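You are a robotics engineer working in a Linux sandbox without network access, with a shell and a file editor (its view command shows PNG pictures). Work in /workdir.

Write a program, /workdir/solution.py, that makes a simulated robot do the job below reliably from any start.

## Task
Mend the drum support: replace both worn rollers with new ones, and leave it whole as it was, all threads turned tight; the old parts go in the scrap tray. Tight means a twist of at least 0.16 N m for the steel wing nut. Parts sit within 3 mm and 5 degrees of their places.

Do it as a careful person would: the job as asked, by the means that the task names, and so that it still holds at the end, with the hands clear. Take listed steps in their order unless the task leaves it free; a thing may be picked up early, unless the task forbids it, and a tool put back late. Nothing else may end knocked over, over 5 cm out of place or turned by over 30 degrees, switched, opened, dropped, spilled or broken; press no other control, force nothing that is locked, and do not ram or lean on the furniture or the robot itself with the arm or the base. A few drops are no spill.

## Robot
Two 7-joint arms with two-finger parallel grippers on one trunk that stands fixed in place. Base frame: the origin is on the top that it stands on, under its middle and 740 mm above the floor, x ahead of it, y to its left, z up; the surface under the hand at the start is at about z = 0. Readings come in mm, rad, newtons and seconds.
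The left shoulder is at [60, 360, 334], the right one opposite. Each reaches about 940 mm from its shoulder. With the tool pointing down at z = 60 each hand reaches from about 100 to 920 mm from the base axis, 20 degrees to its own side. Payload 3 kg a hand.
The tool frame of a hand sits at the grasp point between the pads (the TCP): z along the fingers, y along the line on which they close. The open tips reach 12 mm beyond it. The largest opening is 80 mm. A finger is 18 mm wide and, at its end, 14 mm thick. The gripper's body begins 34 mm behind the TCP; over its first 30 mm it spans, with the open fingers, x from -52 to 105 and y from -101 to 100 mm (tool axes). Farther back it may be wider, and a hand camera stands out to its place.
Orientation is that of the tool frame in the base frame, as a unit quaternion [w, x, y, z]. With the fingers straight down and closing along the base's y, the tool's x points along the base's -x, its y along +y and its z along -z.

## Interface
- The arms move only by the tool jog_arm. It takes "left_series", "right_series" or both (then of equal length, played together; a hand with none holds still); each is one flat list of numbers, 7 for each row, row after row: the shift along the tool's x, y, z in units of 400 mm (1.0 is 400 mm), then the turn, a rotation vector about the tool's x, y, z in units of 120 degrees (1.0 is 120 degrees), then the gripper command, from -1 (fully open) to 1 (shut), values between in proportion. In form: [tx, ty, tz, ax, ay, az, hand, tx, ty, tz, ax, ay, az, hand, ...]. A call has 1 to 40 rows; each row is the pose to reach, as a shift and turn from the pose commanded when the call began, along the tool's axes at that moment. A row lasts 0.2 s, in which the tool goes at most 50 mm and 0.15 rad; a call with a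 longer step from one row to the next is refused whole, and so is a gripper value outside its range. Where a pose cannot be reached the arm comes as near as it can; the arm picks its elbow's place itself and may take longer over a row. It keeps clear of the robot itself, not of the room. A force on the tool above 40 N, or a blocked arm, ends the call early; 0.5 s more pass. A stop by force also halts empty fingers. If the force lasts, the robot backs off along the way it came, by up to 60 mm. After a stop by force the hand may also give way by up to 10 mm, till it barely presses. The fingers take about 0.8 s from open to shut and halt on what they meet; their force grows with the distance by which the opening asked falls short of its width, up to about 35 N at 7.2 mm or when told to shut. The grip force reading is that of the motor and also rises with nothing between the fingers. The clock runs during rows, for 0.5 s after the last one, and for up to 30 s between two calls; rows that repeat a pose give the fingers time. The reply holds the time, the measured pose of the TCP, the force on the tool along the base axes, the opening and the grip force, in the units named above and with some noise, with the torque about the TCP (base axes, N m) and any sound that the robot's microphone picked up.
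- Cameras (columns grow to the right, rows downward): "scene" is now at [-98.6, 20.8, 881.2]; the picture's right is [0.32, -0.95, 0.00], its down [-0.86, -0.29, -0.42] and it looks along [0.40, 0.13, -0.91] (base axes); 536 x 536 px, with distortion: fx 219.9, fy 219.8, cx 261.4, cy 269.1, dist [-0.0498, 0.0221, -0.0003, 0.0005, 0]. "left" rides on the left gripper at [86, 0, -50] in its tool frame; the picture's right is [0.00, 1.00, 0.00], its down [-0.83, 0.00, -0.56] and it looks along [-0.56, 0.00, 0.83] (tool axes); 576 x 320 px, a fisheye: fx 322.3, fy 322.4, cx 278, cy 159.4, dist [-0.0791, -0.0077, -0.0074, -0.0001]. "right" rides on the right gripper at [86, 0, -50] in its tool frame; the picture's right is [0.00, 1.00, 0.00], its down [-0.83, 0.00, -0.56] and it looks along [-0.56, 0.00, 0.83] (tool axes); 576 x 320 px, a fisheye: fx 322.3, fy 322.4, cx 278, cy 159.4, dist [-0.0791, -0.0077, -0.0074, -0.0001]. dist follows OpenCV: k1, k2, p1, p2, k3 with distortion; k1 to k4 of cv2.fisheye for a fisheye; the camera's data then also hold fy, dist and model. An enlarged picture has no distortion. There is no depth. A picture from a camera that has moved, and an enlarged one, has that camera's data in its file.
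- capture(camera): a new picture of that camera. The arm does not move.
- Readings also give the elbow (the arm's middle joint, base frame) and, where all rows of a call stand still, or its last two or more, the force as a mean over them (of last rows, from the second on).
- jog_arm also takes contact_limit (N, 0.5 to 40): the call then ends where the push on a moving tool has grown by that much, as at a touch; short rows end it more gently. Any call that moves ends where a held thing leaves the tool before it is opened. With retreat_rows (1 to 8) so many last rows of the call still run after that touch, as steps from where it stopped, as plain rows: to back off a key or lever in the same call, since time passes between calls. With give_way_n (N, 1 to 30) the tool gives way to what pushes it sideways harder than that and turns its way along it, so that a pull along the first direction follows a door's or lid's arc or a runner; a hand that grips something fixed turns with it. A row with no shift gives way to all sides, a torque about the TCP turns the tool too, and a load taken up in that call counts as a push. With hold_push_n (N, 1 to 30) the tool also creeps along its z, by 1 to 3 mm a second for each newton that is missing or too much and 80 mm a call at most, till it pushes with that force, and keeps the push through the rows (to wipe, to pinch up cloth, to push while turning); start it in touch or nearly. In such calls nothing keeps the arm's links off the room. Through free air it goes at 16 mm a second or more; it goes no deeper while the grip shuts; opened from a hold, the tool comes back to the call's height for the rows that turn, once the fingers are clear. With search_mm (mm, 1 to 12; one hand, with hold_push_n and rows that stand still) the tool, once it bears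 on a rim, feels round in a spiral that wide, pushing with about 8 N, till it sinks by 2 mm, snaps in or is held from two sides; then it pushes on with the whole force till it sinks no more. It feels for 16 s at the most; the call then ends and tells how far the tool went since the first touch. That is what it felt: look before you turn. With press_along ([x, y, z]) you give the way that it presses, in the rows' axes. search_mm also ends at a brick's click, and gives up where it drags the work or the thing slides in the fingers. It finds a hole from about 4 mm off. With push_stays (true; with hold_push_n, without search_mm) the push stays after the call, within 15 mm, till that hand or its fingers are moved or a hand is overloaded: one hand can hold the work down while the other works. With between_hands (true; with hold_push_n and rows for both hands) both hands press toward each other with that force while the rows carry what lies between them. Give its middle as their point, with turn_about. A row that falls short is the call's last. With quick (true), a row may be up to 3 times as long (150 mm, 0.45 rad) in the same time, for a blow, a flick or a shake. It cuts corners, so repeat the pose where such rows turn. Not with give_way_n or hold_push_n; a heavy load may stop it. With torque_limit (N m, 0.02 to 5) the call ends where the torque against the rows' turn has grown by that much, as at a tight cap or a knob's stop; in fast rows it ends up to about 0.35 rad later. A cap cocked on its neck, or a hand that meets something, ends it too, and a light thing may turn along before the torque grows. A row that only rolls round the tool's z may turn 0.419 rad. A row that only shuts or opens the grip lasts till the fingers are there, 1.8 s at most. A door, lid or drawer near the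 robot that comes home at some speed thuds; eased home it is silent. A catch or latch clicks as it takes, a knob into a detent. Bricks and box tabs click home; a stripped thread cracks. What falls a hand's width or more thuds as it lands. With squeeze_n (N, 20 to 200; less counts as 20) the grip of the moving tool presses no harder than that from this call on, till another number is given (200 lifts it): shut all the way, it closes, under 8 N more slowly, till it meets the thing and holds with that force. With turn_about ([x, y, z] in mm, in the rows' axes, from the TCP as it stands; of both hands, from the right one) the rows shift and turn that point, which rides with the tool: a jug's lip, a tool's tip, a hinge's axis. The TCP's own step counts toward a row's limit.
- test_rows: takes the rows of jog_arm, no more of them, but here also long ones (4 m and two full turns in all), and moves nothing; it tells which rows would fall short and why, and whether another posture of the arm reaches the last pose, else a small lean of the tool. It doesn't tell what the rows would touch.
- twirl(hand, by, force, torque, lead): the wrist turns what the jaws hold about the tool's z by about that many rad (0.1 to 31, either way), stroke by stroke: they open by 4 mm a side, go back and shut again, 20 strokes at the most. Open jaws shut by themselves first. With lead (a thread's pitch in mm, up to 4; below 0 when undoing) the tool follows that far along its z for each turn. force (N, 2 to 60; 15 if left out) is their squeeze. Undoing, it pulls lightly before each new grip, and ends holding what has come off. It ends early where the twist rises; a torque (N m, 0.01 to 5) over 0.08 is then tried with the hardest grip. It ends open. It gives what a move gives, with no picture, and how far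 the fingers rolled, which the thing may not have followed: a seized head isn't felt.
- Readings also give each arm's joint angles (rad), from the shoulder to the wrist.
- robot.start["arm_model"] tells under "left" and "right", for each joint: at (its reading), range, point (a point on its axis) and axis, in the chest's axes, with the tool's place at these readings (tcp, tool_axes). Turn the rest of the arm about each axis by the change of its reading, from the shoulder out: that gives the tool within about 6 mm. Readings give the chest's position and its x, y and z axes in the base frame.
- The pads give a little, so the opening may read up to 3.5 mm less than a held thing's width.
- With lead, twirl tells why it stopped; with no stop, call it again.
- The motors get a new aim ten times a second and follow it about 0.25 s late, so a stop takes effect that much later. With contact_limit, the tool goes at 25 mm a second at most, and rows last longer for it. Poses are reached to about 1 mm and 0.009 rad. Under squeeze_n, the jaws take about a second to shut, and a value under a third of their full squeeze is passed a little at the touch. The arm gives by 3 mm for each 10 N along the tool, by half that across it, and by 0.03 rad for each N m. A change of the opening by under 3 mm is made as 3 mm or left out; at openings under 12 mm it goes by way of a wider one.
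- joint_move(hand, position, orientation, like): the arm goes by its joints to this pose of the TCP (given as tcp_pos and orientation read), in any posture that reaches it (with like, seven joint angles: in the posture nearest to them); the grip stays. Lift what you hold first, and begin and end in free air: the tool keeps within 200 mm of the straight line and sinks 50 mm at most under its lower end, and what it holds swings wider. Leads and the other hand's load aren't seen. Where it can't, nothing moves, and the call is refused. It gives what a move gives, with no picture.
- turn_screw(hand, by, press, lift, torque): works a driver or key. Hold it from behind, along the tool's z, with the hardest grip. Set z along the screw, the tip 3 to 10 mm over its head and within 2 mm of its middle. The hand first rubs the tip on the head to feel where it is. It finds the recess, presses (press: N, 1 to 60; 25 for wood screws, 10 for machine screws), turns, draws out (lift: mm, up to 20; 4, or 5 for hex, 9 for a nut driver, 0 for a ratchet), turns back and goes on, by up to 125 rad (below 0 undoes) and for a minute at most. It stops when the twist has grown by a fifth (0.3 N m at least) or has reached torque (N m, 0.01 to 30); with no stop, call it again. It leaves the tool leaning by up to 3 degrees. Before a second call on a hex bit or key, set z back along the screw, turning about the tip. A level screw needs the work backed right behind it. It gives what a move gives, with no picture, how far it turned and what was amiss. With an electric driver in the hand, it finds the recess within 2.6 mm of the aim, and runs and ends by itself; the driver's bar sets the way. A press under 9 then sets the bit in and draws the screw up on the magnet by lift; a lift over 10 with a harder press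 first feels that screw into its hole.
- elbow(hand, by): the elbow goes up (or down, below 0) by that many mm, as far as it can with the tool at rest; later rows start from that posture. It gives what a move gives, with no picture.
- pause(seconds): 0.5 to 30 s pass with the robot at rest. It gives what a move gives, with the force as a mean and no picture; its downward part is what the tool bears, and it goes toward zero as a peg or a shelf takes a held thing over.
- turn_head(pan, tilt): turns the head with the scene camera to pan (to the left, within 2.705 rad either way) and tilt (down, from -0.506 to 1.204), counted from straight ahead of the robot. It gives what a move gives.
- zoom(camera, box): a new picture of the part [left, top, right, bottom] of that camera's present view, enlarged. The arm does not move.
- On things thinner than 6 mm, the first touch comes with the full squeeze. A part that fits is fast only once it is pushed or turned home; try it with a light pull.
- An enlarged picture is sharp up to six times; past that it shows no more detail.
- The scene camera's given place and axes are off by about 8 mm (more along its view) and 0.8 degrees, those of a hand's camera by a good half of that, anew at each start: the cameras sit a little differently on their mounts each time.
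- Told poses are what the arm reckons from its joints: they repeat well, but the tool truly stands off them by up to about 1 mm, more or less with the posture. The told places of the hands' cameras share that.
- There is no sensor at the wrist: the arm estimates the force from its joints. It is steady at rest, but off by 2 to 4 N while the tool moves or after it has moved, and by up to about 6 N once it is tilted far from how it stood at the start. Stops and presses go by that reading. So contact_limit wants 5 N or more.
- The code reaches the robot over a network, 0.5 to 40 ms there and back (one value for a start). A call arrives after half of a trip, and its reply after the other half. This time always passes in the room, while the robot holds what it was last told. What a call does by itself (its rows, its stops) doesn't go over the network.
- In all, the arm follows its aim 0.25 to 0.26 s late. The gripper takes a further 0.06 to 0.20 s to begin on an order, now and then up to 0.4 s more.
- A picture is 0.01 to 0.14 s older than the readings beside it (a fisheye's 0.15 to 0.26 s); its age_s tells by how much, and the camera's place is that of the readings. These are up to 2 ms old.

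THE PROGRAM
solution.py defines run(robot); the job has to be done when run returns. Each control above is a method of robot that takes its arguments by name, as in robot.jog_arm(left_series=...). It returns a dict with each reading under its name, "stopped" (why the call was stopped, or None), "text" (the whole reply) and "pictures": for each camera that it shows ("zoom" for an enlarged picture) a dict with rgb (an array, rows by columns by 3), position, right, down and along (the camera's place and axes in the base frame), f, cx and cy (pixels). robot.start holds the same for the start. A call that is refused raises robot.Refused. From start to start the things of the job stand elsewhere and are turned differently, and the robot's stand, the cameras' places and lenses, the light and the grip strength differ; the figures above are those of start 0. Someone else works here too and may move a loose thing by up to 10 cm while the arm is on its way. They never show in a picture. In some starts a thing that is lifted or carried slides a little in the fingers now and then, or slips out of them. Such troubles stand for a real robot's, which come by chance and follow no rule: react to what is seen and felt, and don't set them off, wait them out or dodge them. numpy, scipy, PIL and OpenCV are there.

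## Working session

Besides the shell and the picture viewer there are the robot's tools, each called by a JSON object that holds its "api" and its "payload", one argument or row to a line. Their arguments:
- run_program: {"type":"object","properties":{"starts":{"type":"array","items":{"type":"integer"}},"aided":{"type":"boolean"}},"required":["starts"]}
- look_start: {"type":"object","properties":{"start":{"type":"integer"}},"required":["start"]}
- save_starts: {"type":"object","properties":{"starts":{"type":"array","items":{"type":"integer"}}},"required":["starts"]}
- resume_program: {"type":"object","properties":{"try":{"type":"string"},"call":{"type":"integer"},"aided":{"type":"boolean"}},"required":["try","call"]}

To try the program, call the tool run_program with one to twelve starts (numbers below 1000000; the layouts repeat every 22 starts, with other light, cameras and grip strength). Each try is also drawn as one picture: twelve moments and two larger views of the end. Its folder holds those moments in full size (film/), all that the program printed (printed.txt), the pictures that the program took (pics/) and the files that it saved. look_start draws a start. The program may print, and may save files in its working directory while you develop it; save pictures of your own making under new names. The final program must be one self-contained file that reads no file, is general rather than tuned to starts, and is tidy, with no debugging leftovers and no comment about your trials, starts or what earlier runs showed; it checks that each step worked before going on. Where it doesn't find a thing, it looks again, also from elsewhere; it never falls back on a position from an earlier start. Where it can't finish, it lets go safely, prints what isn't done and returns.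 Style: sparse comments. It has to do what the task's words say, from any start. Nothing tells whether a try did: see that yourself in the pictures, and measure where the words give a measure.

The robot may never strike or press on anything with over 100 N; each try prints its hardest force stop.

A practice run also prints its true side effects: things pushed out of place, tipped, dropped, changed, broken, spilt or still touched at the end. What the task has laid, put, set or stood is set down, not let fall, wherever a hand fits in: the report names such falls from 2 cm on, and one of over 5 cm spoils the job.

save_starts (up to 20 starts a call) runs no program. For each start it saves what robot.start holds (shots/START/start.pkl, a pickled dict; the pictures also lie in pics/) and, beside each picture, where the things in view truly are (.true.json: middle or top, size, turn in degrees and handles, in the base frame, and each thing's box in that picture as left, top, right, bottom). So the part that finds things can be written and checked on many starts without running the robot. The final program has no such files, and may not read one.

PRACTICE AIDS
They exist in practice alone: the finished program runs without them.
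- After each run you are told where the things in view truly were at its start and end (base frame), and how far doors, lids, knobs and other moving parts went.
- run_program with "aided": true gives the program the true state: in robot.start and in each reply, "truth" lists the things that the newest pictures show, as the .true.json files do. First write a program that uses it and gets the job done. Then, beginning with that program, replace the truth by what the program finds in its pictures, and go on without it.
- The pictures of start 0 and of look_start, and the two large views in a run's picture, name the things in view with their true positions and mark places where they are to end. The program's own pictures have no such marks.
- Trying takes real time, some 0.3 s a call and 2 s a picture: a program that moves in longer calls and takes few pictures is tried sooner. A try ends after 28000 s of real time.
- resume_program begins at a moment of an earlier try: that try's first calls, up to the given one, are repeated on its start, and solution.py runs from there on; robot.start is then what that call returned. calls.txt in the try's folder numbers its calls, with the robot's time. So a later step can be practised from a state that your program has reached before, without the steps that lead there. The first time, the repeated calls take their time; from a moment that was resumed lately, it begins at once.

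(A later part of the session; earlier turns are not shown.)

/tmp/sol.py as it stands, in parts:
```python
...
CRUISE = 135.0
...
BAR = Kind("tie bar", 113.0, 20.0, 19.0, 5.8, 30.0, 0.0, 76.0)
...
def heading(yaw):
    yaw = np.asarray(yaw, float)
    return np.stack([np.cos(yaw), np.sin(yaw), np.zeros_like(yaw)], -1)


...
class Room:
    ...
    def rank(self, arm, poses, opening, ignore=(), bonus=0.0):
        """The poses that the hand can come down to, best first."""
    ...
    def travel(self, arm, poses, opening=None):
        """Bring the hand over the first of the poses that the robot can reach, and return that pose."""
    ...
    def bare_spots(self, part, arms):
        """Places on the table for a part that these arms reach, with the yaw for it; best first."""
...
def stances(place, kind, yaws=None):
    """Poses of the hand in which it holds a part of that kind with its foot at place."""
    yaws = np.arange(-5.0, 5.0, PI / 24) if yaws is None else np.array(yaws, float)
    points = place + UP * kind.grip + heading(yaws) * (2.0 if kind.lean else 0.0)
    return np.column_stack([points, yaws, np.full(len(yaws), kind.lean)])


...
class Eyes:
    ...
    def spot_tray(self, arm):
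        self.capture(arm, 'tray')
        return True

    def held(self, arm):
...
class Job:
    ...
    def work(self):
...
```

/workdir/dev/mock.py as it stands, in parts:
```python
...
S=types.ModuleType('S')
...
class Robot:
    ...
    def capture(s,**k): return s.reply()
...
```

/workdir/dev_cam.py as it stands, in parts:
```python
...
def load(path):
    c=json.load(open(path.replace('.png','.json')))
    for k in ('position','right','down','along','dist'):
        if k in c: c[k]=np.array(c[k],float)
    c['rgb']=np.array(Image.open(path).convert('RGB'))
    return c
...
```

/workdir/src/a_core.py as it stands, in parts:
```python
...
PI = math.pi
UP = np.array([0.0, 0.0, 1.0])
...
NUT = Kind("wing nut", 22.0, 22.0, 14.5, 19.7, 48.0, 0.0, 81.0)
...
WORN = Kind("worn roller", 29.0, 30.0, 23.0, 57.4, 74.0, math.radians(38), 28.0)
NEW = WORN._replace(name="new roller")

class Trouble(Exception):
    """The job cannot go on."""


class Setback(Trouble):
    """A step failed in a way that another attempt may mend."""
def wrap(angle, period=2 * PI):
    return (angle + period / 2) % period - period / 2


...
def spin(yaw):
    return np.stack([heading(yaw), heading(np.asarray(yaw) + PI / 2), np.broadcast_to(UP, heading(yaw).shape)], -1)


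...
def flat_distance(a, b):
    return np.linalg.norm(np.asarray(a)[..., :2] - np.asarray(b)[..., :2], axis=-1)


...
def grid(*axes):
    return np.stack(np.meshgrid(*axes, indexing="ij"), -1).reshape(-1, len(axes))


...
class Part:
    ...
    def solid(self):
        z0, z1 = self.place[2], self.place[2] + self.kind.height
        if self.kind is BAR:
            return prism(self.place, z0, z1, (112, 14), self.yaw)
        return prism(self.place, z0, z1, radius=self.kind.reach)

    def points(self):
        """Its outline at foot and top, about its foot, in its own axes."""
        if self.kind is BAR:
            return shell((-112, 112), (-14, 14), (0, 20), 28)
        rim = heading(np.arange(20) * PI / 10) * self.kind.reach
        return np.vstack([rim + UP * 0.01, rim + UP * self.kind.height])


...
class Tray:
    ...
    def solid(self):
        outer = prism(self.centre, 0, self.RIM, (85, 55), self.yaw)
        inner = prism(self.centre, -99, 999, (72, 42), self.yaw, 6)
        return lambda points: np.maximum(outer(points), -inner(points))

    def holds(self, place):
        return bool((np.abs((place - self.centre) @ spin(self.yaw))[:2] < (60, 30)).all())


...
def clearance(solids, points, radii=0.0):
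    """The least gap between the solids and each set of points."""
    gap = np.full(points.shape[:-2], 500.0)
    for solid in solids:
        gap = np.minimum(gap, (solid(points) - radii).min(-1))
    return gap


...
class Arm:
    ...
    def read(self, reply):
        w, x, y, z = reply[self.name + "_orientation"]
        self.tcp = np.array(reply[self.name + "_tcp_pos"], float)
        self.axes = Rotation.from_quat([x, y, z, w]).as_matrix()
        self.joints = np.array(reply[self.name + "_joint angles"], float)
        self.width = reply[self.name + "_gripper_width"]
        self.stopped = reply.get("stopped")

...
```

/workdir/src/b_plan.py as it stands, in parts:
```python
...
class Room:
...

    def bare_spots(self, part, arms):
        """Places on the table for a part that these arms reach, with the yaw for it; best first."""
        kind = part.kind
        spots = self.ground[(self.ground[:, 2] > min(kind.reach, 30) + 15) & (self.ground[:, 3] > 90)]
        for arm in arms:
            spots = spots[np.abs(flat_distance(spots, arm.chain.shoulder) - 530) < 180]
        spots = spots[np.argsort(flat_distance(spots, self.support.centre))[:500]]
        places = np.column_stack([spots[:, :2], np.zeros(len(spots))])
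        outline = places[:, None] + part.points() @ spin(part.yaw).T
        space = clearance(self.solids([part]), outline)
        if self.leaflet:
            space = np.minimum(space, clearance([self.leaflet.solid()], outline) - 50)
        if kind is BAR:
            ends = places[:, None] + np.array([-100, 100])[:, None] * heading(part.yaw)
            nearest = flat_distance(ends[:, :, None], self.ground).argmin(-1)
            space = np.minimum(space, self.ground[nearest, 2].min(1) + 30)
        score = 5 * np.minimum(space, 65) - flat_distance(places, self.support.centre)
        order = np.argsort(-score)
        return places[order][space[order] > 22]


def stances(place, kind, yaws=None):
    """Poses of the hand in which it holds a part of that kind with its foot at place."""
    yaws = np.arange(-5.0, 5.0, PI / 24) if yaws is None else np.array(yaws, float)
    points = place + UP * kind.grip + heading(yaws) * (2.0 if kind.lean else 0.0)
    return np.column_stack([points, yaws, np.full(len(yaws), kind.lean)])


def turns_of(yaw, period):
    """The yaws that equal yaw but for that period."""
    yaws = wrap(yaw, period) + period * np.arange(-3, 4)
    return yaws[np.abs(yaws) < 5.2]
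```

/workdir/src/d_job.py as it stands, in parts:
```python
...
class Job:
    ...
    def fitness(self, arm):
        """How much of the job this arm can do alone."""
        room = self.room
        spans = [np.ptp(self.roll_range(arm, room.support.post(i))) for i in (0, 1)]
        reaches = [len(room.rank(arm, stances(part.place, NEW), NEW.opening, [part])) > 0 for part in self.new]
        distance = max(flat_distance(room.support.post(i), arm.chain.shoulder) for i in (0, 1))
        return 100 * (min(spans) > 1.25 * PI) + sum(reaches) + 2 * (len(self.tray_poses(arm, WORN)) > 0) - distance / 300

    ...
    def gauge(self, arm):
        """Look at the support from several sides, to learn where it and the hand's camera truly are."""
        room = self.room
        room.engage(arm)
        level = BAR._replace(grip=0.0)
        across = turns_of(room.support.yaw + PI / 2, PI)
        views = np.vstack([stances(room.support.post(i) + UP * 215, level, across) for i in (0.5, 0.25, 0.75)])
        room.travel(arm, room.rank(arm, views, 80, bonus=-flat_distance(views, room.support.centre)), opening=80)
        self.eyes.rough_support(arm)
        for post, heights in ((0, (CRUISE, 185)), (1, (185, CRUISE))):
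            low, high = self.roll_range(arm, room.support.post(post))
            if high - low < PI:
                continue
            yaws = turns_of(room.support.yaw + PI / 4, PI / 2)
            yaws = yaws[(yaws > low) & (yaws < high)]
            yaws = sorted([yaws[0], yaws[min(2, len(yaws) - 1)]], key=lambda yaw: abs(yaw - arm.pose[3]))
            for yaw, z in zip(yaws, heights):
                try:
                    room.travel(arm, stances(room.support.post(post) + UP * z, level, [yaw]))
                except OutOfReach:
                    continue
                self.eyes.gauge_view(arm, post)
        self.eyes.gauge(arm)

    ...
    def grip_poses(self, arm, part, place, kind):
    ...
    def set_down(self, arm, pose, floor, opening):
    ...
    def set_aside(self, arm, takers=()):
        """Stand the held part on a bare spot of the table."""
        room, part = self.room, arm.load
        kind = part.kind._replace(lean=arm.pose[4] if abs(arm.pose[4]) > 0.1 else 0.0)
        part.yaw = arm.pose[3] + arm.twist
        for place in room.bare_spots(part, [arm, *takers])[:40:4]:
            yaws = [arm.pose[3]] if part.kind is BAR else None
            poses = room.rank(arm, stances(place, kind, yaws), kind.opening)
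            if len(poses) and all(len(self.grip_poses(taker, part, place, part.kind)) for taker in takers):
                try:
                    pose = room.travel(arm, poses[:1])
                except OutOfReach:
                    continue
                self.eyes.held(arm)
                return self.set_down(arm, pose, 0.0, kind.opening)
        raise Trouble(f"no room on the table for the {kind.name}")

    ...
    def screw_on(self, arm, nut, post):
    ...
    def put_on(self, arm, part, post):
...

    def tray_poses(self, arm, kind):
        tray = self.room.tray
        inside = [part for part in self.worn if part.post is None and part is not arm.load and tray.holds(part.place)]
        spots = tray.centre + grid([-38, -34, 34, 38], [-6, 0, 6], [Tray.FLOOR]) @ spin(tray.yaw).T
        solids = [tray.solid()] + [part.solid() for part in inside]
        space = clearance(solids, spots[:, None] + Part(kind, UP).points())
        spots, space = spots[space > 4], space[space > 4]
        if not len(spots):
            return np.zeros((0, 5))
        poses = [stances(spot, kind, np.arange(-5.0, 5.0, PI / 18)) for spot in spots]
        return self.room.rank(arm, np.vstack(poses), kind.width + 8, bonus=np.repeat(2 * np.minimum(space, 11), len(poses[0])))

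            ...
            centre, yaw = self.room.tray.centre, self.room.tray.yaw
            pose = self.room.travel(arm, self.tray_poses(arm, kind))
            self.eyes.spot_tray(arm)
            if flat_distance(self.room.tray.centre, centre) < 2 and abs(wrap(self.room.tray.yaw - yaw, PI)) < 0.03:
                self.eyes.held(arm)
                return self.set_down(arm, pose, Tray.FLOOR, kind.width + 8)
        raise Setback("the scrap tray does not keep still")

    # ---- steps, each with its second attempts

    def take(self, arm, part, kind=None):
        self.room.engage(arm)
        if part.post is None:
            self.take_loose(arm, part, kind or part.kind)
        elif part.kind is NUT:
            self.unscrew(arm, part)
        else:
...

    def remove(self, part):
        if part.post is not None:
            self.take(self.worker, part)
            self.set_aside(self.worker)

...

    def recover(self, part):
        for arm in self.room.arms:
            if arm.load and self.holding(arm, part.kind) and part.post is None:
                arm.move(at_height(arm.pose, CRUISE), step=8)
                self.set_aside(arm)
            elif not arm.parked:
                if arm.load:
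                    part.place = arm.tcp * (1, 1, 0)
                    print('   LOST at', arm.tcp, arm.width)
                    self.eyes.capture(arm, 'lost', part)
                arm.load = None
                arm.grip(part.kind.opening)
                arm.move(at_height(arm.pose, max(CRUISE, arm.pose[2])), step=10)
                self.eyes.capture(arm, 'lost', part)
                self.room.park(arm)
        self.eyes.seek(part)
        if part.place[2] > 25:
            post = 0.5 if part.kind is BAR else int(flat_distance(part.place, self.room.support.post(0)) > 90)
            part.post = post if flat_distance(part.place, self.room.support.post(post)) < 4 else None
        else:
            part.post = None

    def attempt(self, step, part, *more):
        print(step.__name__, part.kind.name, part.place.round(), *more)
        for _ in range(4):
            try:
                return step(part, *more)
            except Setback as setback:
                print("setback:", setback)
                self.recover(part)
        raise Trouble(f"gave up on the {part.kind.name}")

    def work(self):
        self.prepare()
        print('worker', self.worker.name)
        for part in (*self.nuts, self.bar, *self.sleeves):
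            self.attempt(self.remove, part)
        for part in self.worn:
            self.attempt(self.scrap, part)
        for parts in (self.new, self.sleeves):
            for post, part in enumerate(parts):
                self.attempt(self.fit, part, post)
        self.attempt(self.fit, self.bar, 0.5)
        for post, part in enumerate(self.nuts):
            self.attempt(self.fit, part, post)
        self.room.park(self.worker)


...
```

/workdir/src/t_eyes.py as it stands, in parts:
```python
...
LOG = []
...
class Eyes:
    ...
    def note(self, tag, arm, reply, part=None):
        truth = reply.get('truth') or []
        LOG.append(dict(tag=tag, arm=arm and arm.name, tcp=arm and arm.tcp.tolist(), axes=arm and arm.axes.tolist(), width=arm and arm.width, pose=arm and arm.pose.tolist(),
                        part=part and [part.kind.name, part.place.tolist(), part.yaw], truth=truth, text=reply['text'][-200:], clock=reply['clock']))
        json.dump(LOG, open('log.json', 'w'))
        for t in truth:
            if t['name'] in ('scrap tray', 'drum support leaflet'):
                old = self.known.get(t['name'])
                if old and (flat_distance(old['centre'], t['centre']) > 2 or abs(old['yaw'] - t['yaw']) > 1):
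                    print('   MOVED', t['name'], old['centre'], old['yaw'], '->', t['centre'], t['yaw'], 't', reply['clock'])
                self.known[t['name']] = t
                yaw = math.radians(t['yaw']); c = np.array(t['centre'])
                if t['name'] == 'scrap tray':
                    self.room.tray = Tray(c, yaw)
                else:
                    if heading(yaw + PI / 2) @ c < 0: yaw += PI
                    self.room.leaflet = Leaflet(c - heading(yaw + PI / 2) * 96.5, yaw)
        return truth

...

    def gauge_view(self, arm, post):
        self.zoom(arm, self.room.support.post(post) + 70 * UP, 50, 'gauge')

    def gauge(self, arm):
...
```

```bash
cd /workdir; python - <<'EOF'
p='src/d_job.py'; s=open(p).read()
old=s[s.index("    def tray_poses("):s.index("    # ---- steps, each")]
new='''    def tray_poses(self, arm):
        """Poses for standing a roller in a free end of the tray."""
        tray = self.room.tray
        inside = [part for part in self.worn if part.post is None and part is not arm.load and tray.holds(part.place)]
        ends = [-38, -34, -30, 30, 34, 38] if inside else [-35, 35]
        spots = tray.centre + grid(ends, [0], [Tray.FLOOR]) @ spin(tray.yaw).T
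        solids = [tray.solid()] + [part.solid() for part in inside]
        space = clearance(solids, spots[:, None] + Part(WORN, UP).points())
        poses = [stances(spot, upright(WORN), np.arange(-5.0, 5.0, PI / 36)) for spot in spots]
        space = np.repeat(space, len(poses[0]))
        return self.room.rank(arm, np.vstack(poses)[space > 2], WORN.width + 8, bonus=3 * np.minimum(space[space > 2], 8))

    def into_tray(self, arm):
        for _ in range(4):
            centre, yaw = self.room.tray.centre, self.room.tray.yaw
            pose = self.room.travel(arm, self.tray_poses(arm))
            self.eyes.spot_tray(arm)
            if flat_distance(self.room.tray.centre, centre) < 2 and abs(wrap(self.room.tray.yaw - yaw, PI)) < 0.03:
                self.eyes.held(arm)
                return self.set_down(arm, pose, Tray.FLOOR, WORN.width + 8)
        raise Setback("the scrap tray does not keep still")

'''
s=s.replace(old,new)
old=s[s.index("    def remove(self"):s.index("    def recover(")]
new='''    def remove(self, part, takers=()):
        if part.post is not None:
            self.take(self.worker, part)
            self.set_aside(self.worker, takers)

    def tray_arm(self):
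        return self.worker if len(self.tray_poses(self.worker)) else self.helper

    def bring_near(self, part, arm, kind):
        """Have the other arm move a loose part, if this one cannot take it where it lies."""
        if not len(self.grip_poses(arm, part, part.place, kind)):
            other = self.room.other(arm)
            fits = len(self.grip_poses(other, part, part.place, upright(kind)))
            self.take(other, part, upright(kind) if fits else part.kind)
            self.set_aside(other, [(arm, kind)])

    def scrap(self, part):
        arm = self.tray_arm()
        self.remove(part, [(arm, upright(WORN))])
        self.bring_near(part, arm, upright(WORN))
        self.take(arm, part, upright(WORN))
        self.into_tray(arm)

    def fit(self, part, post):
        self.bring_near(part, self.worker, part.kind)
        self.take(self.worker, part)
        if part.kind is NUT:
            self.screw_on(self.worker, part, post)
        else:
            self.put_on(self.worker, part, post)

'''
s=s.replace(old,new)
s=s.replace("2 * (len(self.tray_poses(arm, WORN)) > 0)","2 * (len(self.tray_poses(arm)) > 0)")
s=s.replace("room.bare_spots(part, [arm, *takers])","room.bare_spots(part, [arm, *(taker for taker, _ in takers)])")
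s=s.replace("all(len(self.grip_poses(taker, part, place, part.kind)) for taker in takers)","all(len(self.grip_poses(taker, part, place, way)) for taker, way in takers)")
s=s.replace('''        kind = part.kind._replace(lean=arm.pose[4] if abs(arm.pose[4]) > 0.1 else 0.0)''','''        kind = part.kind if arm.pose[4] > 0.1 else upright(part.kind)''')
s=s.replace('''        for part in self.worn:
            self.attempt(self.scrap, part)
''','''        for part in self.worn:
            self.attempt(self.remove, part, [(self.tray_arm(), upright(WORN))])
        for part in self.worn:
            self.attempt(self.scrap, part)
        for part in self.new:
            self.attempt(self.bring_near, part, self.worker, NEW)
''')
s=s.replace("print(step.__name__, part.kind.name, part.place.round(), *more)","print(step.__name__, part.kind.name, part.place.round())")
open(p,'w').write(s)
p='src/a_core.py'; s=open(p).read()
s=s.replace('''class Trouble(Exception):''','''def upright(kind):
    return kind._replace(lean=0.0) if kind.lean else kind


class Trouble(Exception):''')
open(p,'w').write(s)
EOF
(python dev/mock.py 0 1 2 3 4 5 6 7 8 9 10 > /tmp/o1 2>&1 &  python dev/mock.py 11 12 13 14 15 16 17 18 19 20 21 > /tmp/o2 2>&1; wait); cat /tmp/o1 /tmp/o2 | cut -c1-250
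```

```text
0 503 calls 10 s ['worker left'] OK llllll
1 502 calls 9 s ['worker left'] OK llllll
2 501 calls 11 s ['worker left'] OK llllll
3 503 calls 9 s ['worker left'] OK llllll
4 501 calls 9 s ['worker left'] OK llllll
5 295 calls 7 s ['worker left'] Not done: no room on the table for the new roller
 llllr
6 503 calls 10 s ['worker left'] OK llllll
7 502 calls 9 s ['worker left'] OK llllll
8 503 calls 13 s ['worker left'] OK llllll
9 502 calls 10 s ['worker left'] OK llllll
10 502 calls 9 s ['worker left'] OK llllll
11 505 calls 9 s ['worker left'] OK llllll
Traceback (most recent call last):
  File "/workdir/dev/mock.py", line 67, in <module>
    r=Robot(n); t=time.process_time(); o=io.StringIO()
  File "/workdir/dev/mock.py", line 16, in __init__
    s.tray=[t for t in s.th if t['name']=='scrap tray'][0]
           ~~~~~~~~~~~~~~~~~~~~~~~~~~~~~~~~~~~~~~~~~~~~^^^
IndexError: list index out of range
```

```bash
cd /workdir; python - <<'EOF'
import json
for s in (5,12,34,21,43,14):
    t=json.load(open(f'shots/{s}/pics/000_scene.true.json'))['things']
    print(s,[(x['name'],x.get('centre',x.get('top')),x['yaw']) for x in t if x['name'] not in('spacer sleeve','steel wing nut','pulley clip','worn roller')])
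EOF
python dev/mock.py 5 | tail -20
```

```text
5 [('new roller', [171.0, 253.0, 15.0], 57.0), ('new roller', [134.0, -14.0, 15.0], 23.0), ('tie bar', [343.0, 180.0, 86.0], -135.0), ('idler pulley', [375.0, 148.0, 37.0], -135.0), ('drum scrap', [583.0, 432.0, 4.0], -129.0), ('drum support leaflet', [543.0, -1.0, 133.0], -133.0), ('scrap tray', [583.0, 432.0, 18.0], -129.0)]
12 [('new roller', [616.0, -498.0, 15.0], -113.0), ('new roller', [462.0, -113.0, 15.0], -83.0), ('tie bar', [385.0, -223.0, 86.0], -45.0), ('idler pulley', [417.0, -191.0, 37.0], -45.0), ('drum scrap', [129.0, -141.0, 4.0], -76.0), ('drum support leaflet', [600.0, 2.0, 133.0], -46.0)]
34 [('new roller', [616.0, -498.0, 15.0], -113.0), ('new roller', [462.0, -113.0, 15.0], -83.0), ('tie bar', [385.0, -223.0, 86.0], -45.0), ('idler pulley', [417.0, -191.0, 37.0], -45.0), ('drum scrap', [129.0, -141.0, 4.0], -76.0), ('drum support leaflet', [600.0, 2.0, 133.0], -46.0)]
21 [('new roller', [308.0, -332.0, 15.0], 139.0), ('new roller', [615.0, -396.0, 15.0], 85.0), ('tie bar', [385.0, -223.0, 86.0], -45.0), ('idler pulley', [417.0, -191.0, 37.0], -45.0), ('drum scrap', [200.0, -1.0, 4.0], -9.0), ('drum support leaflet', [669.0, -113.0, 133.0], -55.0)]
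43 [('new roller', [308.0, -332.0, 15.0], 139.0), ('new roller', [615.0, -396.0, 15.0], 85.0), ('tie bar', [385.0, -223.0, 86.0], -45.0), ('idler pulley', [417.0, -191.0, 37.0], -45.0), ('drum scrap', [200.0, -1.0, 4.0], -9.0), ('drum support leaflet', [669.0, -113.0, 133.0], -55.0)]
14 [('new roller', [173.0, 204.0, 15.0], -4.0), ('new roller', [405.0, -191.0, 15.0], 85.0), ('tie bar', [315.0, 270.0, 86.0], -90.0), ('idler pulley', [360.0, 270.0, 37.0], -90.0), ('drum scrap', [437.0, 561.0, 4.0], -81.0), ('drum support leaflet', [609.0, 195.0, 133.0], -97.0), ('scrap tray', [437.0, 561.0, 18.0], -81.0)]
   held sleeve [ -0.5  -0.  -15. ] tilt 0 w 20.3 
   down 0.0
remove sleeve [279. 116.  58.]
   held sleeve [  0.1  -0.7 -15. ] tilt 0 w 20.3 
   down 0.0
remove worn roller [407. 244.  28.]
   held worn roller [ -2.5  -0.  -23. ] tilt 0 w 57.4 
   down 0.0
remove worn roller [279. 116.  28.]
   held worn roller [ -2.7  -0.  -23. ] tilt 0 w 57.4 
   down 0.0
scrap worn roller [ 184. -144.    0.]
   held worn roller [ -0.  -0. -23.] tilt 0 w 57.4 
   down -0.0
scrap worn roller [712. 352.   0.]
   held worn roller [  0.   0. -23.] tilt 0 w 57.4 SLID
   down 0.0
bring_near new roller [171. 253.   0.]
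Not done: no room on the table for the new roller
```

```bash
cd /workdir; python - <<'EOF'
p='src/b_plan.py'; s=open(p).read()
s=s.replace("        spots = spots[np.argsort(flat_distance(spots, self.support.centre))[:500]]\n","")
s=s.replace('''        order = np.argsort(-score)
        return places[order][space[order] > 22]
''','''        chosen = []
        for i in np.argsort(-score):
            if space[i] > 22 and len(chosen) < 30 and all(flat_distance(places[i], place) > 40 for place in chosen):
                chosen.append(places[i])
        return chosen
''')
s=s.replace('"""Places on the table for a part that these arms reach, with the yaw for it; best first."""','"""Places on the table for a part that these arms reach, best first."""')
open(p,'w').write(s)
p='src/d_job.py'; s=open(p).read()
s=s.replace("takers)])[:40:4]:","takers)]):")
open(p,'w').write(s)
p='src/t_eyes.py'; s=open(p).read()
s=s.replace("""        for t in truth:
            if t['name'] in ('scrap tray',""","""        for t in truth:
            if t['name'] == 'drum scrap': t = dict(t, name='scrap tray', centre=t['top'])
            if t['name'] in ('scrap tray',""")
open(p,'w').write(s)
p='dev/mock.py'; s=open(p).read()
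s=s.replace("s.tray=[t for t in s.th if t['name']=='scrap tray'][0]","s.tray=[dict(centre=t['top']) for t in s.th if t['name']=='drum scrap'][0]")
open(p,'w').write(s)
EOF
(python dev/mock.py 5 12 13 14 15 16 > /tmp/o1 2>&1 &  python dev/mock.py 17 18 19 20 21 0 > /tmp/o2 2>&1; wait); cat /tmp/o1 /tmp/o2 | cut -c1-250
```

```text
5 295 calls 8 s ['worker left'] Not done: no room on the table for the new roller
 llllr
12 508 calls 8 s ['worker right'] OK rrllrr
13 502 calls 9 s ['worker left'] OK llllll
14 2 calls 1 s [] Not done: the left arm finds no way to its next place
 
15 502 calls 9 s ['worker left'] OK llllll
16 502 calls 13 s ['worker left'] OK llllll
17 502 calls 10 s ['worker left'] OK llllll
18 501 calls 11 s ['worker left'] OK llllll
19 503 calls 10 s ['worker left'] OK llllll
20 504 calls 14 s ['worker left'] OK llllll
21 504 calls 10 s ['worker right'] OK rrrrrr
0 503 calls 11 s ['worker left'] OK llllll
```

```bash
cd /workdir; cat > dev/t2.py <<'EOF'
from mock import *
import cv2
os.chdir('/tmp')
np.set_printoptions(precision=2,suppress=True,linewidth=200)
ims=[]
for n in (5,14):
    r=Robot(n); j=S.Job(r)
    with contextlib.redirect_stdout(io.StringIO()):
        try: j.work()
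        except S.Trouble as e: tb=traceback.format_exc()
    print(tb[-700:])
    print([ (a.name,a.pose) for a in j.room.arms], j.worker.name)
    im=np.zeros((550,800,3),np.uint8); px=lambda p:(int((800-p[1])/2),int((900-p[0])/2))
    for g in j.room.ground: cv2.circle(im,px(g),2,(0,255,0) if g[2]>45 and g[3]>90 else (80,80,80),-1)
    P=S.grid(np.arange(-200,900,4.),np.arange(-800,800,4.),[10.])
    for p in P[S.clearance(j.room.solids(),P[:,None])<0]: cv2.circle(im,px(p),1,(255,255,255),-1)
    a=j.helper
    if a.load:
        for p in j.room.bare_spots(a.load,j.room.arms): cv2.circle(im,px(p),5,(0,0,255),-1); print(p,len(j.room.rank(a,S.stances(p,S.upright(S.NEW)),74)),len(j.grip_poses(j.worker,a.load,p,S.NEW)))
    ims.append(im)
cv2.imwrite('/workdir/pics/m1.png',np.hstack(ims))
EOF
python dev/t2.py
```

```text
Traceback (most recent call last):
  File "/workdir/dev/t2.py", line 9, in <module>
    try: j.work()
         ~~~~~~^^
  File "/tmp/sol.py", line 1060, in work
    self.attempt(self.bring_near, part, self.worker, NEW)
    ~~~~~~~~~~~~^^^^^^^^^^^^^^^^^^^^^^^^^^^^^^^^^^^^^^^^^
  File "/tmp/sol.py", line 1044, in attempt
    return step(part, *more)
  File "/tmp/sol.py", line 1001, in bring_near
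    self.set_aside(other, [(arm, kind)])
    ~~~~~~~~~~~~~~^^^^^^^^^^^^^^^^^^^^^^
  File "/tmp/sol.py", line 843, in set_aside
    raise Trouble(f"no room on the table for the {kind.name}")
S.Trouble: no room on the table for the new roller

[('left', array([440.  , 512.  , 500.  ,   0.38,   0.  ])), ('right', array([171.  , 253.  , 135.  ,  -0.03,   0.  ]))] left
cent call last):
  File "/workdir/dev/t2.py", line 9, in <module>
    try: j.work()
         ~~~~~~^^
  File "/tmp/sol.py", line 1051, in work
    self.prepare()
    ~~~~~~~~~~~~^^
  File "/tmp/sol.py", line 689, in prepare
    self.gauge(arm)
    ~~~~~~~~~~^^^^^
  File "/tmp/sol.py", line 720, in gauge
    room.travel(arm, room.rank(arm, views, 80, bonus=-flat_distance(views, room.support.centre)), opening=80)
    ~~~~~~~~~~~^^^^^^^^^^^^^^^^^^^^^^^^^^^^^^^^^^^^^^^^^^^^^^^^^^^^^^^^^^^^^^^^^^^^^^^^^^^^^^^^^^^^^^^^^^^^^^
  File "/tmp/sol.py", line 473, in travel
    raise OutOfReach(f"the {arm.name} arm finds no way to its next place")
S.OutOfReach: the left arm finds no way to its next place

[('left', array([413.2, 467.3, 388.6,   0. ,   0. ])), ('right', array([ 456.  , -272.  ,  500.  ,    0.22,    0.  ]))] right
```

View /workdir/pics/m1.png

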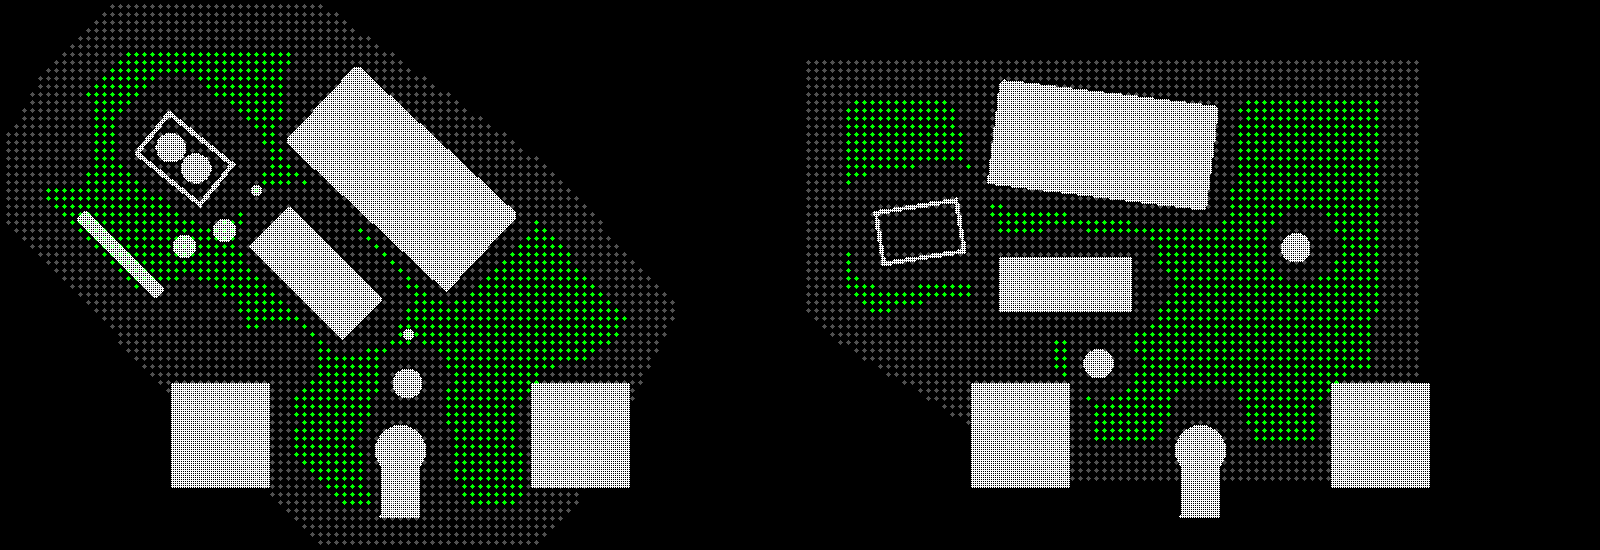

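```bash
cd /workdir; python - <<'EOF'
p='src/b_plan.py'; s=open(p).read()
old=s[s.index("    def bare_spots("):s.index("def stances(")]
new='''    def bare_spots(self, part, arms):
        """Places on the table for a part that these arms reach, best first."""
        spots = self.ground[(self.ground[:, 2] > min(part.kind.reach, 30) + 12) & (self.ground[:, 3] > 90)]
        reach = {arm: np.abs(flat_distance(spots, arm.chain.shoulder) - 525) < 200 for arm in self.arms}
        wanted = np.all([reach[arm] for arm in arms], 0)
        shared = np.all(list(reach.values()), 0)[wanted]
        places = np.column_stack([spots[wanted, :2], np.zeros(wanted.sum())])
        outline = places[:, None] + part.points() @ spin(part.yaw).T
        space = clearance(self.solids([part]), outline)
        if self.leaflet:
            space = np.minimum(space, clearance([self.leaflet.solid()], outline) - 40)
        score = 5 * np.minimum(space, 60) - flat_distance(places, self.support.centre) - 80 * shared
        chosen = []
        for i in np.argsort(-score):
            if space[i] > 22 and len(chosen) < 30 and all(flat_distance(places[i], place) > 40 for place in chosen):
                under = self.ground[flat_distance(outline[i, :, None], self.ground).argmin(1)]
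                if under[:, 2].min() > 0 and under[:, 3].min() > 45:
                    chosen.append(places[i])
        return chosen


'''
s=s.replace(old,new)
s=s.replace('''def turns_of(''','''def outlooks(point, heights):
    """Poses in which the hand's camera sees the point, and how far each has it from the best view."""
    yaw, ahead, side, z = grid(np.arange(-5.0, 5.0, PI / 8), [0, 25, 50], [-60, -30, 0, 30, 60], heights).T
    places = point * (1, 1, 0) - heading(yaw) * ahead[:, None] - heading(yaw + PI / 2) * side[:, None] + UP * z[:, None]
    return np.column_stack([places, yaw, 0 * yaw]), np.hypot(ahead, side)


def turns_of(''')
open(p,'w').write(s)
p='src/d_job.py'; s=open(p).read()
old=s[s.index("        level = BAR._replace"):s.index("        self.eyes.gauge(arm)")]
new='''        seen = []
        for post, height in ((0, 185), (0, CRUISE), (1, CRUISE), (1, 185)):
            poses, off = outlooks(room.support.post(post), [height])
            apart = [np.abs(wrap(poses[:, 3] - yaw)) for yaw in seen[-1:]]
            bonus = 8 * sum(apart) * (len(seen) % 2) - 0.25 * off
            try:
                room.travel(arm, room.rank(arm, poses, 80, bonus=bonus), opening=80)
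            except OutOfReach:
                continue
            seen.append(arm.pose[3])
            self.eyes.gauge_view(arm, post)
'''
s=s.replace(old,new)
old=s[s.index("    def fit(self"):s.index("    def recover(")]
new='''    def fit(self, part, post):
        arm = self.worker
        if part.kind is NEW and not len(self.grip_poses(arm, part, part.place, NEW)):
            places = (part.place, self.room.support.post(post) + UP * NEW.seat)
            if all(len(self.grip_poses(self.helper, part, place, NEW)) for place in places):
                arm = self.helper
        self.bring_near(part, arm, part.kind)
        self.take(arm, part)
        if part.kind is NUT:
            self.screw_on(arm, part, post)
        else:
            self.put_on(arm, part, post)

'''
s=s.replace(old,new)
s=s.replace('''        for part in self.new:
            self.attempt(self.bring_near, part, self.worker, NEW)
''','')
open(p,'w').write(s)
p='src/t_eyes.py'; s=open(p).read()
s=s.replace("""    def gauge_view(self, arm, post):
""","""    def gauge_view(self, arm, post):
        if not any(l['tag'] == 'rough' and l['arm'] == arm.name for l in LOG): self.capture(arm, 'rough')
""")
open(p,'w').write(s)
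EOF
(python dev/mock.py 5 12 13 14 15 16 1 2 3 4 6 > /tmp/o1 2>&1 &  python dev/mock.py 17 18 19 20 21 0 7 8 9 10 11 > /tmp/o2 2>&1; wait); cat /tmp/o1 /tmp/o2 | cut -c1-250
```

```text
5 501 calls 14 s ['worker left'] OK llllrl
12 502 calls 12 s ['worker right'] OK rrllrr
13 495 calls 14 s ['worker left'] OK llllll
14 500 calls 11 s ['worker right'] OK rrllrr
15 496 calls 13 s ['worker left'] OK llllll
16 496 calls 14 s ['worker left'] OK llllll
1 496 calls 14 s ['worker left'] OK llllll
2 496 calls 16 s ['worker left'] OK llllll
3 495 calls 14 s ['worker left'] OK llllll
4 495 calls 13 s ['worker left'] OK llllll
6 497 calls 14 s ['worker left'] OK llllll
17 498 calls 14 s ['worker left'] OK llllll
18 495 calls 14 s ['worker left'] OK llllll
19 495 calls 14 s ['worker left'] OK llllll
20 497 calls 16 s ['worker left'] OK llllll
21 498 calls 14 s ['worker right'] OK rrrrrr
0 496 calls 14 s ['worker left'] OK llllll
7 495 calls 14 s ['worker left'] OK llllll
8 496 calls 23 s ['worker left'] OK llllll
9 496 calls 13 s ['worker left'] OK llllll
10 495 calls 14 s ['worker left'] OK llllll
11 496 calls 13 s ['worker left'] OK llllll
```

```bash
cd /workdir; cat src/a_core.py src/b_plan.py src/t_eyes.py src/d_job.py > solution.py
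```

```text
(no output)
```

{"api": "run_program", "payload": {
  "starts": [0,5],
  "aided": true
}}

```text
start 0: the program crashed; ended at 6 s after 5 calls; force stops 0; side effects: none; picture: runs/016_start0/film.png
truly, at the start (base frame, mm): new roller middle [149.0, 72.0, 15.0], turned -81.0 degrees; spacer sleeve middle [407.0, 244.0, 67.0], turned -135.0 degrees; new roller middle [124.0, -123.0, 15.0], turned -153.0 degrees; spacer sleeve middle [279.0, 117.0, 67.0], turned -135.0 degrees; tie bar middle [343.0, 180.0, 86.0], turned -135.0 degrees; idler pulley middle [375.0, 148.0, 37.0], turned -135.0 degrees; steel wing nut middle [407.0, 244.0, 92.0], turned -135.0 degrees; steel wing nut middle [279.0, 117.0, 92.0], turned -135.0 degrees; pulley clip middle [375.0, 148.0, 52.0], turned -135.0 degrees; worn roller middle [407.0, 244.0, 43.0], turned -135.0 degrees; worn roller middle [279.0, 117.0, 43.0], turned -135.0 degrees; drum scrap top [457.0, 442.0, 4.0], turned -140.0 degrees; drum support leaflet middle [583.0, 77.0, 133.0], turned -117.0 degrees; scrap tray middle [457.0, 442.0, 18.0], turned -140.0 degrees
truly, at the end (base frame, mm): new roller middle [149.0, 72.0, 15.0], turned -81.0 degrees; spacer sleeve middle [407.0, 244.0, 67.0], turned -135.0 degrees; new roller middle [124.0, -123.0, 15.0], turned -153.0 degrees; spacer sleeve middle [279.0, 117.0, 67.0], turned -135.0 degrees; tie bar middle [343.0, 180.0, 86.0], turned -135.0 degrees; idler pulley middle [375.0, 148.0, 37.0], turned -135.0 degrees; steel wing nut middle [407.0, 244.0, 92.0], turned -135.0 degrees; steel wing nut middle [279.0, 117.0, 92.0], turned -135.0 degrees; pulley clip middle [375.0, 148.0, 52.0], turned -135.0 degrees; worn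 roller middle [407.0, 244.0, 43.0], turned -135.0 degrees; worn roller middle [279.0, 117.0, 43.0], turned -135.0 degrees; drum scrap top [457.0, 442.0, 4.0], turned -140.0 degrees; drum support leaflet middle [583.0, 77.0, 133.0], turned -117.0 degrees; scrap tray middle [457.0, 442.0, 18.0], turned -140.0 degrees
Traceback (most recent call last):
  File "solution.py", line 1075, in run
    job.work()
    ~~~~~~~~^^
  File "solution.py", line 1055, in work
    self.prepare()
    ~~~~~~~~~~~~^^
  File "solution.py", line 695, in prepare
    self.gauge(arm)
    ~~~~~~~~~~^^^^^
  File "solution.py", line 733, in gauge
    self.eyes.gauge_view(arm, post)
    ~~~~~~~~~~~~~~~~~~~~^^^^^^^^^^^
  File "solution.py", line 622, in gauge_view
    if not any(l['tag'] == 'rough' and l['arm'] == arm.name for l in LOG): self.capture(arm, 'rough')
                                                                           ~~~~~~~~~~~~^^^^^^^^^^^^^^
  File "solution.py", line 583, in capture
    return self.note(tag, arm, self.robot.capture(camera=arm.name), part)
           ~~~~~~~~~^^^^^^^^^^^^^^^^^^^^^^^^^^^^^^^^^^^^^^^^^^^^^^^^^^^^^
  File "solution.py", line 565, in note
    part=part and [part.kind.name, part.place.tolist(), part.yaw], truth=truth, text=reply['text'][-200:], clock=reply['clock']))
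                                                                                                                 ~~~~~^^^^^^^^^
KeyError: 'clock'

start 5: the program crashed; ended at 6 s after 5 calls; force stops 0; side effects: none; picture: runs/016_start5/film.png
truly, at the start (base frame, mm): new roller middle [171.0, 253.0, 15.0], turned 57.0 degrees; spacer sleeve middle [407.0, 244.0, 67.0], turned -135.0 degrees; new roller middle [134.0, -14.0, 15.0], turned 23.0 degrees; spacer sleeve middle [279.0, 117.0, 67.0], turned -135.0 degrees; tie bar middle [343.0, 180.0, 86.0], turned -135.0 degrees; idler pulley middle [375.0, 148.0, 37.0], turned -135.0 degrees; steel wing nut middle [407.0, 244.0, 92.0], turned -135.0 degrees; steel wing nut middle [279.0, 117.0, 92.0], turned -135.0 degrees; pulley clip middle [375.0, 148.0, 52.0], turned -135.0 degrees; worn roller middle [407.0, 244.0, 43.0], turned -135.0 degrees; worn roller middle [279.0, 117.0, 43.0], turned -135.0 degrees; drum scrap top [583.0, 432.0, 4.0], turned -129.0 degrees; drum support leaflet middle [543.0, -1.0, 133.0], turned -133.0 degrees; scrap tray middle [583.0, 432.0, 18.0], turned -129.0 degrees
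truly, at the end (base frame, mm): new roller middle [171.0, 253.0, 15.0], turned 57.0 degrees; spacer sleeve middle [407.0, 244.0, 67.0], turned -135.0 degrees; new roller middle [134.0, -14.0, 15.0], turned 23.0 degrees; spacer sleeve middle [279.0, 117.0, 67.0], turned -135.0 degrees; tie bar middle [343.0, 180.0, 86.0], turned -135.0 degrees; idler pulley middle [375.0, 148.0, 37.0], turned -135.0 degrees; steel wing nut middle [407.0, 244.0, 92.0], turned -135.0 degrees; steel wing nut middle [279.0, 117.0, 92.0], turned -135.0 degrees; pulley clip middle [375.0, 148.0, 52.0], turned -135.0 degrees; worn roller middle [407.0, 244.0, 43.0], turned -135.0 degrees; worn roller middle [279.0, 117.0, 43.0], turned -135.0 degrees; drum scrap top [583.0, 432.0, 4.0], turned -129.0 degrees; drum support leaflet middle [543.0, -1.0, 133.0], turned -133.0 degrees; scrap tray middle [583.0, 432.0, 18.0], turned -129.0 degrees
Traceback (most recent call last):
  File "solution.py", line 1075, in run
    job.work()
    ~~~~~~~~^^
  File "solution.py", line 1055, in work
    self.prepare()
    ~~~~~~~~~~~~^^
  File "solution.py", line 695, in prepare
    self.gauge(arm)
    ~~~~~~~~~~^^^^^
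  File "solution.py", line 733, in gauge
    self.eyes.gauge_view(arm, post)
    ~~~~~~~~~~~~~~~~~~~~^^^^^^^^^^^
  File "solution.py", line 622, in gauge_view
    if not any(l['tag'] == 'rough' and l['arm'] == arm.name for l in LOG): self.capture(arm, 'rough')
                                                                           ~~~~~~~~~~~~^^^^^^^^^^^^^^
  File "solution.py", line 583, in capture
    return self.note(tag, arm, self.robot.capture(camera=arm.name), part)
           ~~~~~~~~~^^^^^^^^^^^^^^^^^^^^^^^^^^^^^^^^^^^^^^^^^^^^^^^^^^^^^
  File "solution.py", line 565, in note
    part=part and [part.kind.name, part.place.tolist(), part.yaw], truth=truth, text=reply['text'][-200:], clock=reply['clock']))
                                                                                                                 ~~~~~^^^^^^^^^
KeyError: 'clock'
```

```bash
cd /workdir; sed -i "s/reply\['clock'\]/reply.get('clock')/g" src/t_eyes.py; cat src/a_core.py src/b_plan.py src/t_eyes.py src/d_job.py > solution.py
```

```text
(no output)
```

{"api": "run_program", "payload": {
  "starts": [0,5],
  "aided": true
}}

```text
start 0: the program ran to its end; ended at 675 s after 477 calls; force stops 0; side effects: none; picture: runs/017_start0/film.png
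truly, at the start (base frame, mm): new roller middle [149.0, 72.0, 15.0], turned -81.0 degrees; spacer sleeve middle [407.0, 244.0, 67.0], turned -135.0 degrees; new roller middle [124.0, -123.0, 15.0], turned -153.0 degrees; spacer sleeve middle [279.0, 117.0, 67.0], turned -135.0 degrees; tie bar middle [343.0, 180.0, 86.0], turned -135.0 degrees; idler pulley middle [375.0, 148.0, 37.0], turned -135.0 degrees; steel wing nut middle [407.0, 244.0, 92.0], turned -135.0 degrees; steel wing nut middle [279.0, 117.0, 92.0], turned -135.0 degrees; pulley clip middle [375.0, 148.0, 52.0], turned -135.0 degrees; worn roller middle [407.0, 244.0, 43.0], turned -135.0 degrees; worn roller middle [279.0, 117.0, 43.0], turned -135.0 degrees; drum scrap top [457.0, 442.0, 4.0], turned -140.0 degrees; drum support leaflet middle [583.0, 77.0, 133.0], turned -117.0 degrees; scrap tray middle [457.0, 442.0, 18.0], turned -140.0 degrees
truly, at the end (base frame, mm): new roller middle [407.0, 244.0, 43.0], turned -81.0 degrees; new roller middle [279.0, 117.0, 43.0], turned -153.0 degrees; spacer sleeve middle [279.0, 116.0, 67.0], turned -143.0 degrees; tie bar middle [343.0, 179.0, 86.0], turned -135.0 degrees; idler pulley middle [375.0, 148.0, 37.0], turned -135.0 degrees; steel wing nut middle [216.0, -80.0, 11.0], turned -173.0 degrees; steel wing nut middle [344.0, 528.0, 11.0], turned -68.0 degrees; pulley clip middle [375.0, 148.0, 52.0], turned -135.0 degrees; worn roller middle [485.0, 465.0, 19.0], turned -153.0 degrees; worn roller middle [434.0, 423.0, 19.0], turned -133.0 degrees; drum scrap top [458.0, 442.0, 4.0], turned -140.0 degrees; drum support leaflet middle [583.0, 77.0, 133.0], turned -117.0 degrees
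worker left
remove wing nut [407. 244.  81.]
   pull 9 0.1
   pull 10 0.0
   pull 11 0.0
   pull 12 3.4
   held wing nut [ -1.2  -0.1 -14.4] tilt 0 w 19.7 
   down 0.4
remove wing nut [279. 116.  81.]
   pull 9 0.0
   pull 10 0.1
   pull 11 0.0
   pull 12 3.4
   held wing nut [  0.1   0.6 -13.6] tilt 0 w 19.7 
   down -0.7
remove tie bar [343. 180.  76.]
   held tie bar [  0.4  -0.3 -18.9] tilt 0 w 5.8 
   down 0.1
remove sleeve [407. 244.  58.]
   held sleeve [  0.1  -0.1 -15. ] tilt 0 w 20.2 
   down -0.7
remove sleeve [279. 116.  58.]
   held sleeve [ -0.2  -0.3 -15.2] tilt 0 w 20.2 
   down 0.4
remove worn roller [407. 244.  28.]
   held worn roller [ -2.9   0.1 -23.2] tilt 0 w 56.6 
   down 0.1
remove worn roller [279. 116.  28.]
   held worn roller [ -2.7   0.4 -22.4] tilt 0 w 56.6 
   down -0.6
scrap worn roller [648. 448.   0.]
   held worn roller [ -0.5  -0.  -23.7] tilt 0 w 56.8 
   down 0.5
scrap worn roller [ 216. -208.    0.]
   held worn roller [ -0.1  -0.3 -22.4] tilt 0 w 57.1 
   down -1.0
fit new roller [149.  72.   0.]
   held new roller [ -2.1  -0.2 -22.7] tilt 0 w 56.2 
   thread new roller -0.4 [0.3 0.3]
fit new roller [ 124. -123.    0.]
   held new roller [ -2.   -0.3 -22.3] tilt 0 w 57.4 
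   thread new roller -0.4 [-0.4  0.3]
fit sleeve [488. 320.   0.]
   held sleeve [  0.7  -0.1 -15.4] tilt 0 w 19.0 
   thread sleeve -0.3 [-0.2 -0.4]
fit sleeve [200. -16.   0.]
   held sleeve [  0.3   0.  -14.9] tilt 0 w 20.2 
   thread sleeve -0.2 [ 0.3 -0.6]
fit tie bar [ 312. -272.    0.]
   held tie bar [ -0.6   0.4 -19.6] tilt 0 w 5.8 
   thread tie bar -0.6 [ 0.5 -0.5]
fit wing nut [248. -96.   0.]
setback: the left arm finds no way to its next place
   held wing nut [ -0.3   0.3 -14.3] tilt 1 w 19.7 
   down 0.0
setback: the left arm finds no way to its next place
   held wing nut [  0.6  -0.3 -14.2] tilt 0 w 19.7 
   down -0.3
setback: the left arm finds no way to its next place
   held wing nut [  0.2   0.6 -14.1] tilt 0 w 19.7 
   down -0.4
setback: the left arm finds no way to its next place
   held wing nut [ -0.2   0.1 -13.8] tilt 0 w 19.7 
   down -0.4
Not done: gave up on the wing nut

start 5: the program ran to its end; ended at 606 s after 397 calls; force stops 0; side effects: none; picture: runs/017_start5/film.png
truly, at the start (base frame, mm): new roller middle [171.0, 253.0, 15.0], turned 57.0 degrees; spacer sleeve middle [407.0, 244.0, 67.0], turned -135.0 degrees; new roller middle [134.0, -14.0, 15.0], turned 23.0 degrees; spacer sleeve middle [279.0, 117.0, 67.0], turned -135.0 degrees; tie bar middle [343.0, 180.0, 86.0], turned -135.0 degrees; idler pulley middle [375.0, 148.0, 37.0], turned -135.0 degrees; steel wing nut middle [407.0, 244.0, 92.0], turned -135.0 degrees; steel wing nut middle [279.0, 117.0, 92.0], turned -135.0 degrees; pulley clip middle [375.0, 148.0, 52.0], turned -135.0 degrees; worn roller middle [407.0, 244.0, 43.0], turned -135.0 degrees; worn roller middle [279.0, 117.0, 43.0], turned -135.0 degrees; drum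 scrap top [583.0, 432.0, 4.0], turned -129.0 degrees; drum support leaflet middle [543.0, -1.0, 133.0], turned -133.0 degrees; scrap tray middle [583.0, 432.0, 18.0], turned -129.0 degrees
truly, at the end (base frame, mm): new roller middle [407.0, 244.0, 43.0], turned 43.0 degrees; spacer sleeve middle [407.0, 244.0, 67.0], turned -136.0 degrees; new roller middle [280.0, 116.0, 43.0], turned 30.0 degrees; spacer sleeve middle [280.0, 116.0, 67.0], turned -145.0 degrees; tie bar middle [371.0, 430.0, 10.0], turned -131.0 degrees; idler pulley middle [375.0, 148.0, 37.0], turned -135.0 degrees; steel wing nut middle [392.0, 384.0, 11.0], turned -143.0 degrees; steel wing nut middle [464.0, 521.0, 11.0], turned 139.0 degrees; pulley clip middle [375.0, 148.0, 52.0], turned -135.0 degrees; worn roller middle [606.0, 459.0, 19.0], turned -136.0 degrees; worn roller middle [566.0, 410.0, 19.0], turned -115.0 degrees; drum scrap top [584.0, 432.0, 4.0], turned -129.0 degrees
worker left
remove wing nut [407. 244.  81.]
   pull 9 0.0
   pull 10 0.0
   pull 11 0.0
   pull 12 3.9
   held wing nut [ -0.3  -0.1 -14.4] tilt 0 w 19.5 
   down -0.1
remove wing nut [279. 116.  81.]
   pull 9 0.1
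   pull 10 0.0
   pull 11 0.0
   pull 12 3.8
   held wing nut [  0.1   0.  -14.6] tilt 0 w 19.5 
   down 0.0
remove tie bar [343. 180.  76.]
   held tie bar [ -0.2  -0.2 -19.5] tilt 0 w 5.8 
   down 0.1
remove sleeve [407. 244.  58.]
   held sleeve [ -0.3  -0.3 -14.6] tilt 1 w 20.2 
   down -0.4
remove sleeve [279. 116.  58.]
   held sleeve [  0.4  -0.1 -15.5] tilt 0 w 20.2 
   down 0.1
remove worn roller [407. 244.  28.]
   held worn roller [ -1.4   0.1 -23.2] tilt 0 w 57.3 
   down 0.1
remove worn roller [279. 116.  28.]
   held worn roller [ -2.5  -0.2 -22.8] tilt 0 w 57.3 
   down -0.3
scrap worn roller [ 184. -128.    0.]
   MOVED drum support leaflet [543.0, -1.0, 133.0] -133.0 -> [542.0, -7.0, 133.0] -134.0 t None
   held worn roller [ -0.6   0.2 -23.8] tilt 0 w 56.2 
   down 3.8
scrap worn roller [696. 336.   0.]
   held worn roller [ -1.    0.5 -22.2] tilt 0 w 57.3 
   down -0.6
fit new roller [171. 253.   0.]
   held new roller [ -3.    0.2 -22.7] tilt 0 w 57.3 
   thread new roller 0.5 [0.2 0.6]
fit new roller [134. -14.   0.]
   held new roller [ -2.8   0.1 -22.8] tilt 0 w 55.7 
   thread new roller 52.6 [ 0.7 -0.4]
   thread new roller 0.3 [0.  0.5]
fit sleeve [472. 336.   0.]
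   held sleeve [ -0.4  -0.3 -15.1] tilt 0 w 18.9 
   thread sleeve -0.3 [ 0.4 -0.1]
fit sleeve [520. 288.   0.]
   held sleeve [  0.5  -0.  -14.5] tilt 0 w 18.9 
   thread sleeve -0.1 [ 0.3 -0.3]
fit tie bar [392. 576.   0.]
setback: the left arm was stopped on its way
   LOST at [368.7 372.5 135.8] 0.0
   MOVED tie bar [369. 372.   0.] -135 -> [371.0, 430.0, 10.0] -131.0 tilt 0
setback: the right arm finds no way to its next place
setback: the right arm finds no way to its next place
setback: the right arm finds no way to its next place
Not done: gave up on the tie bar
```

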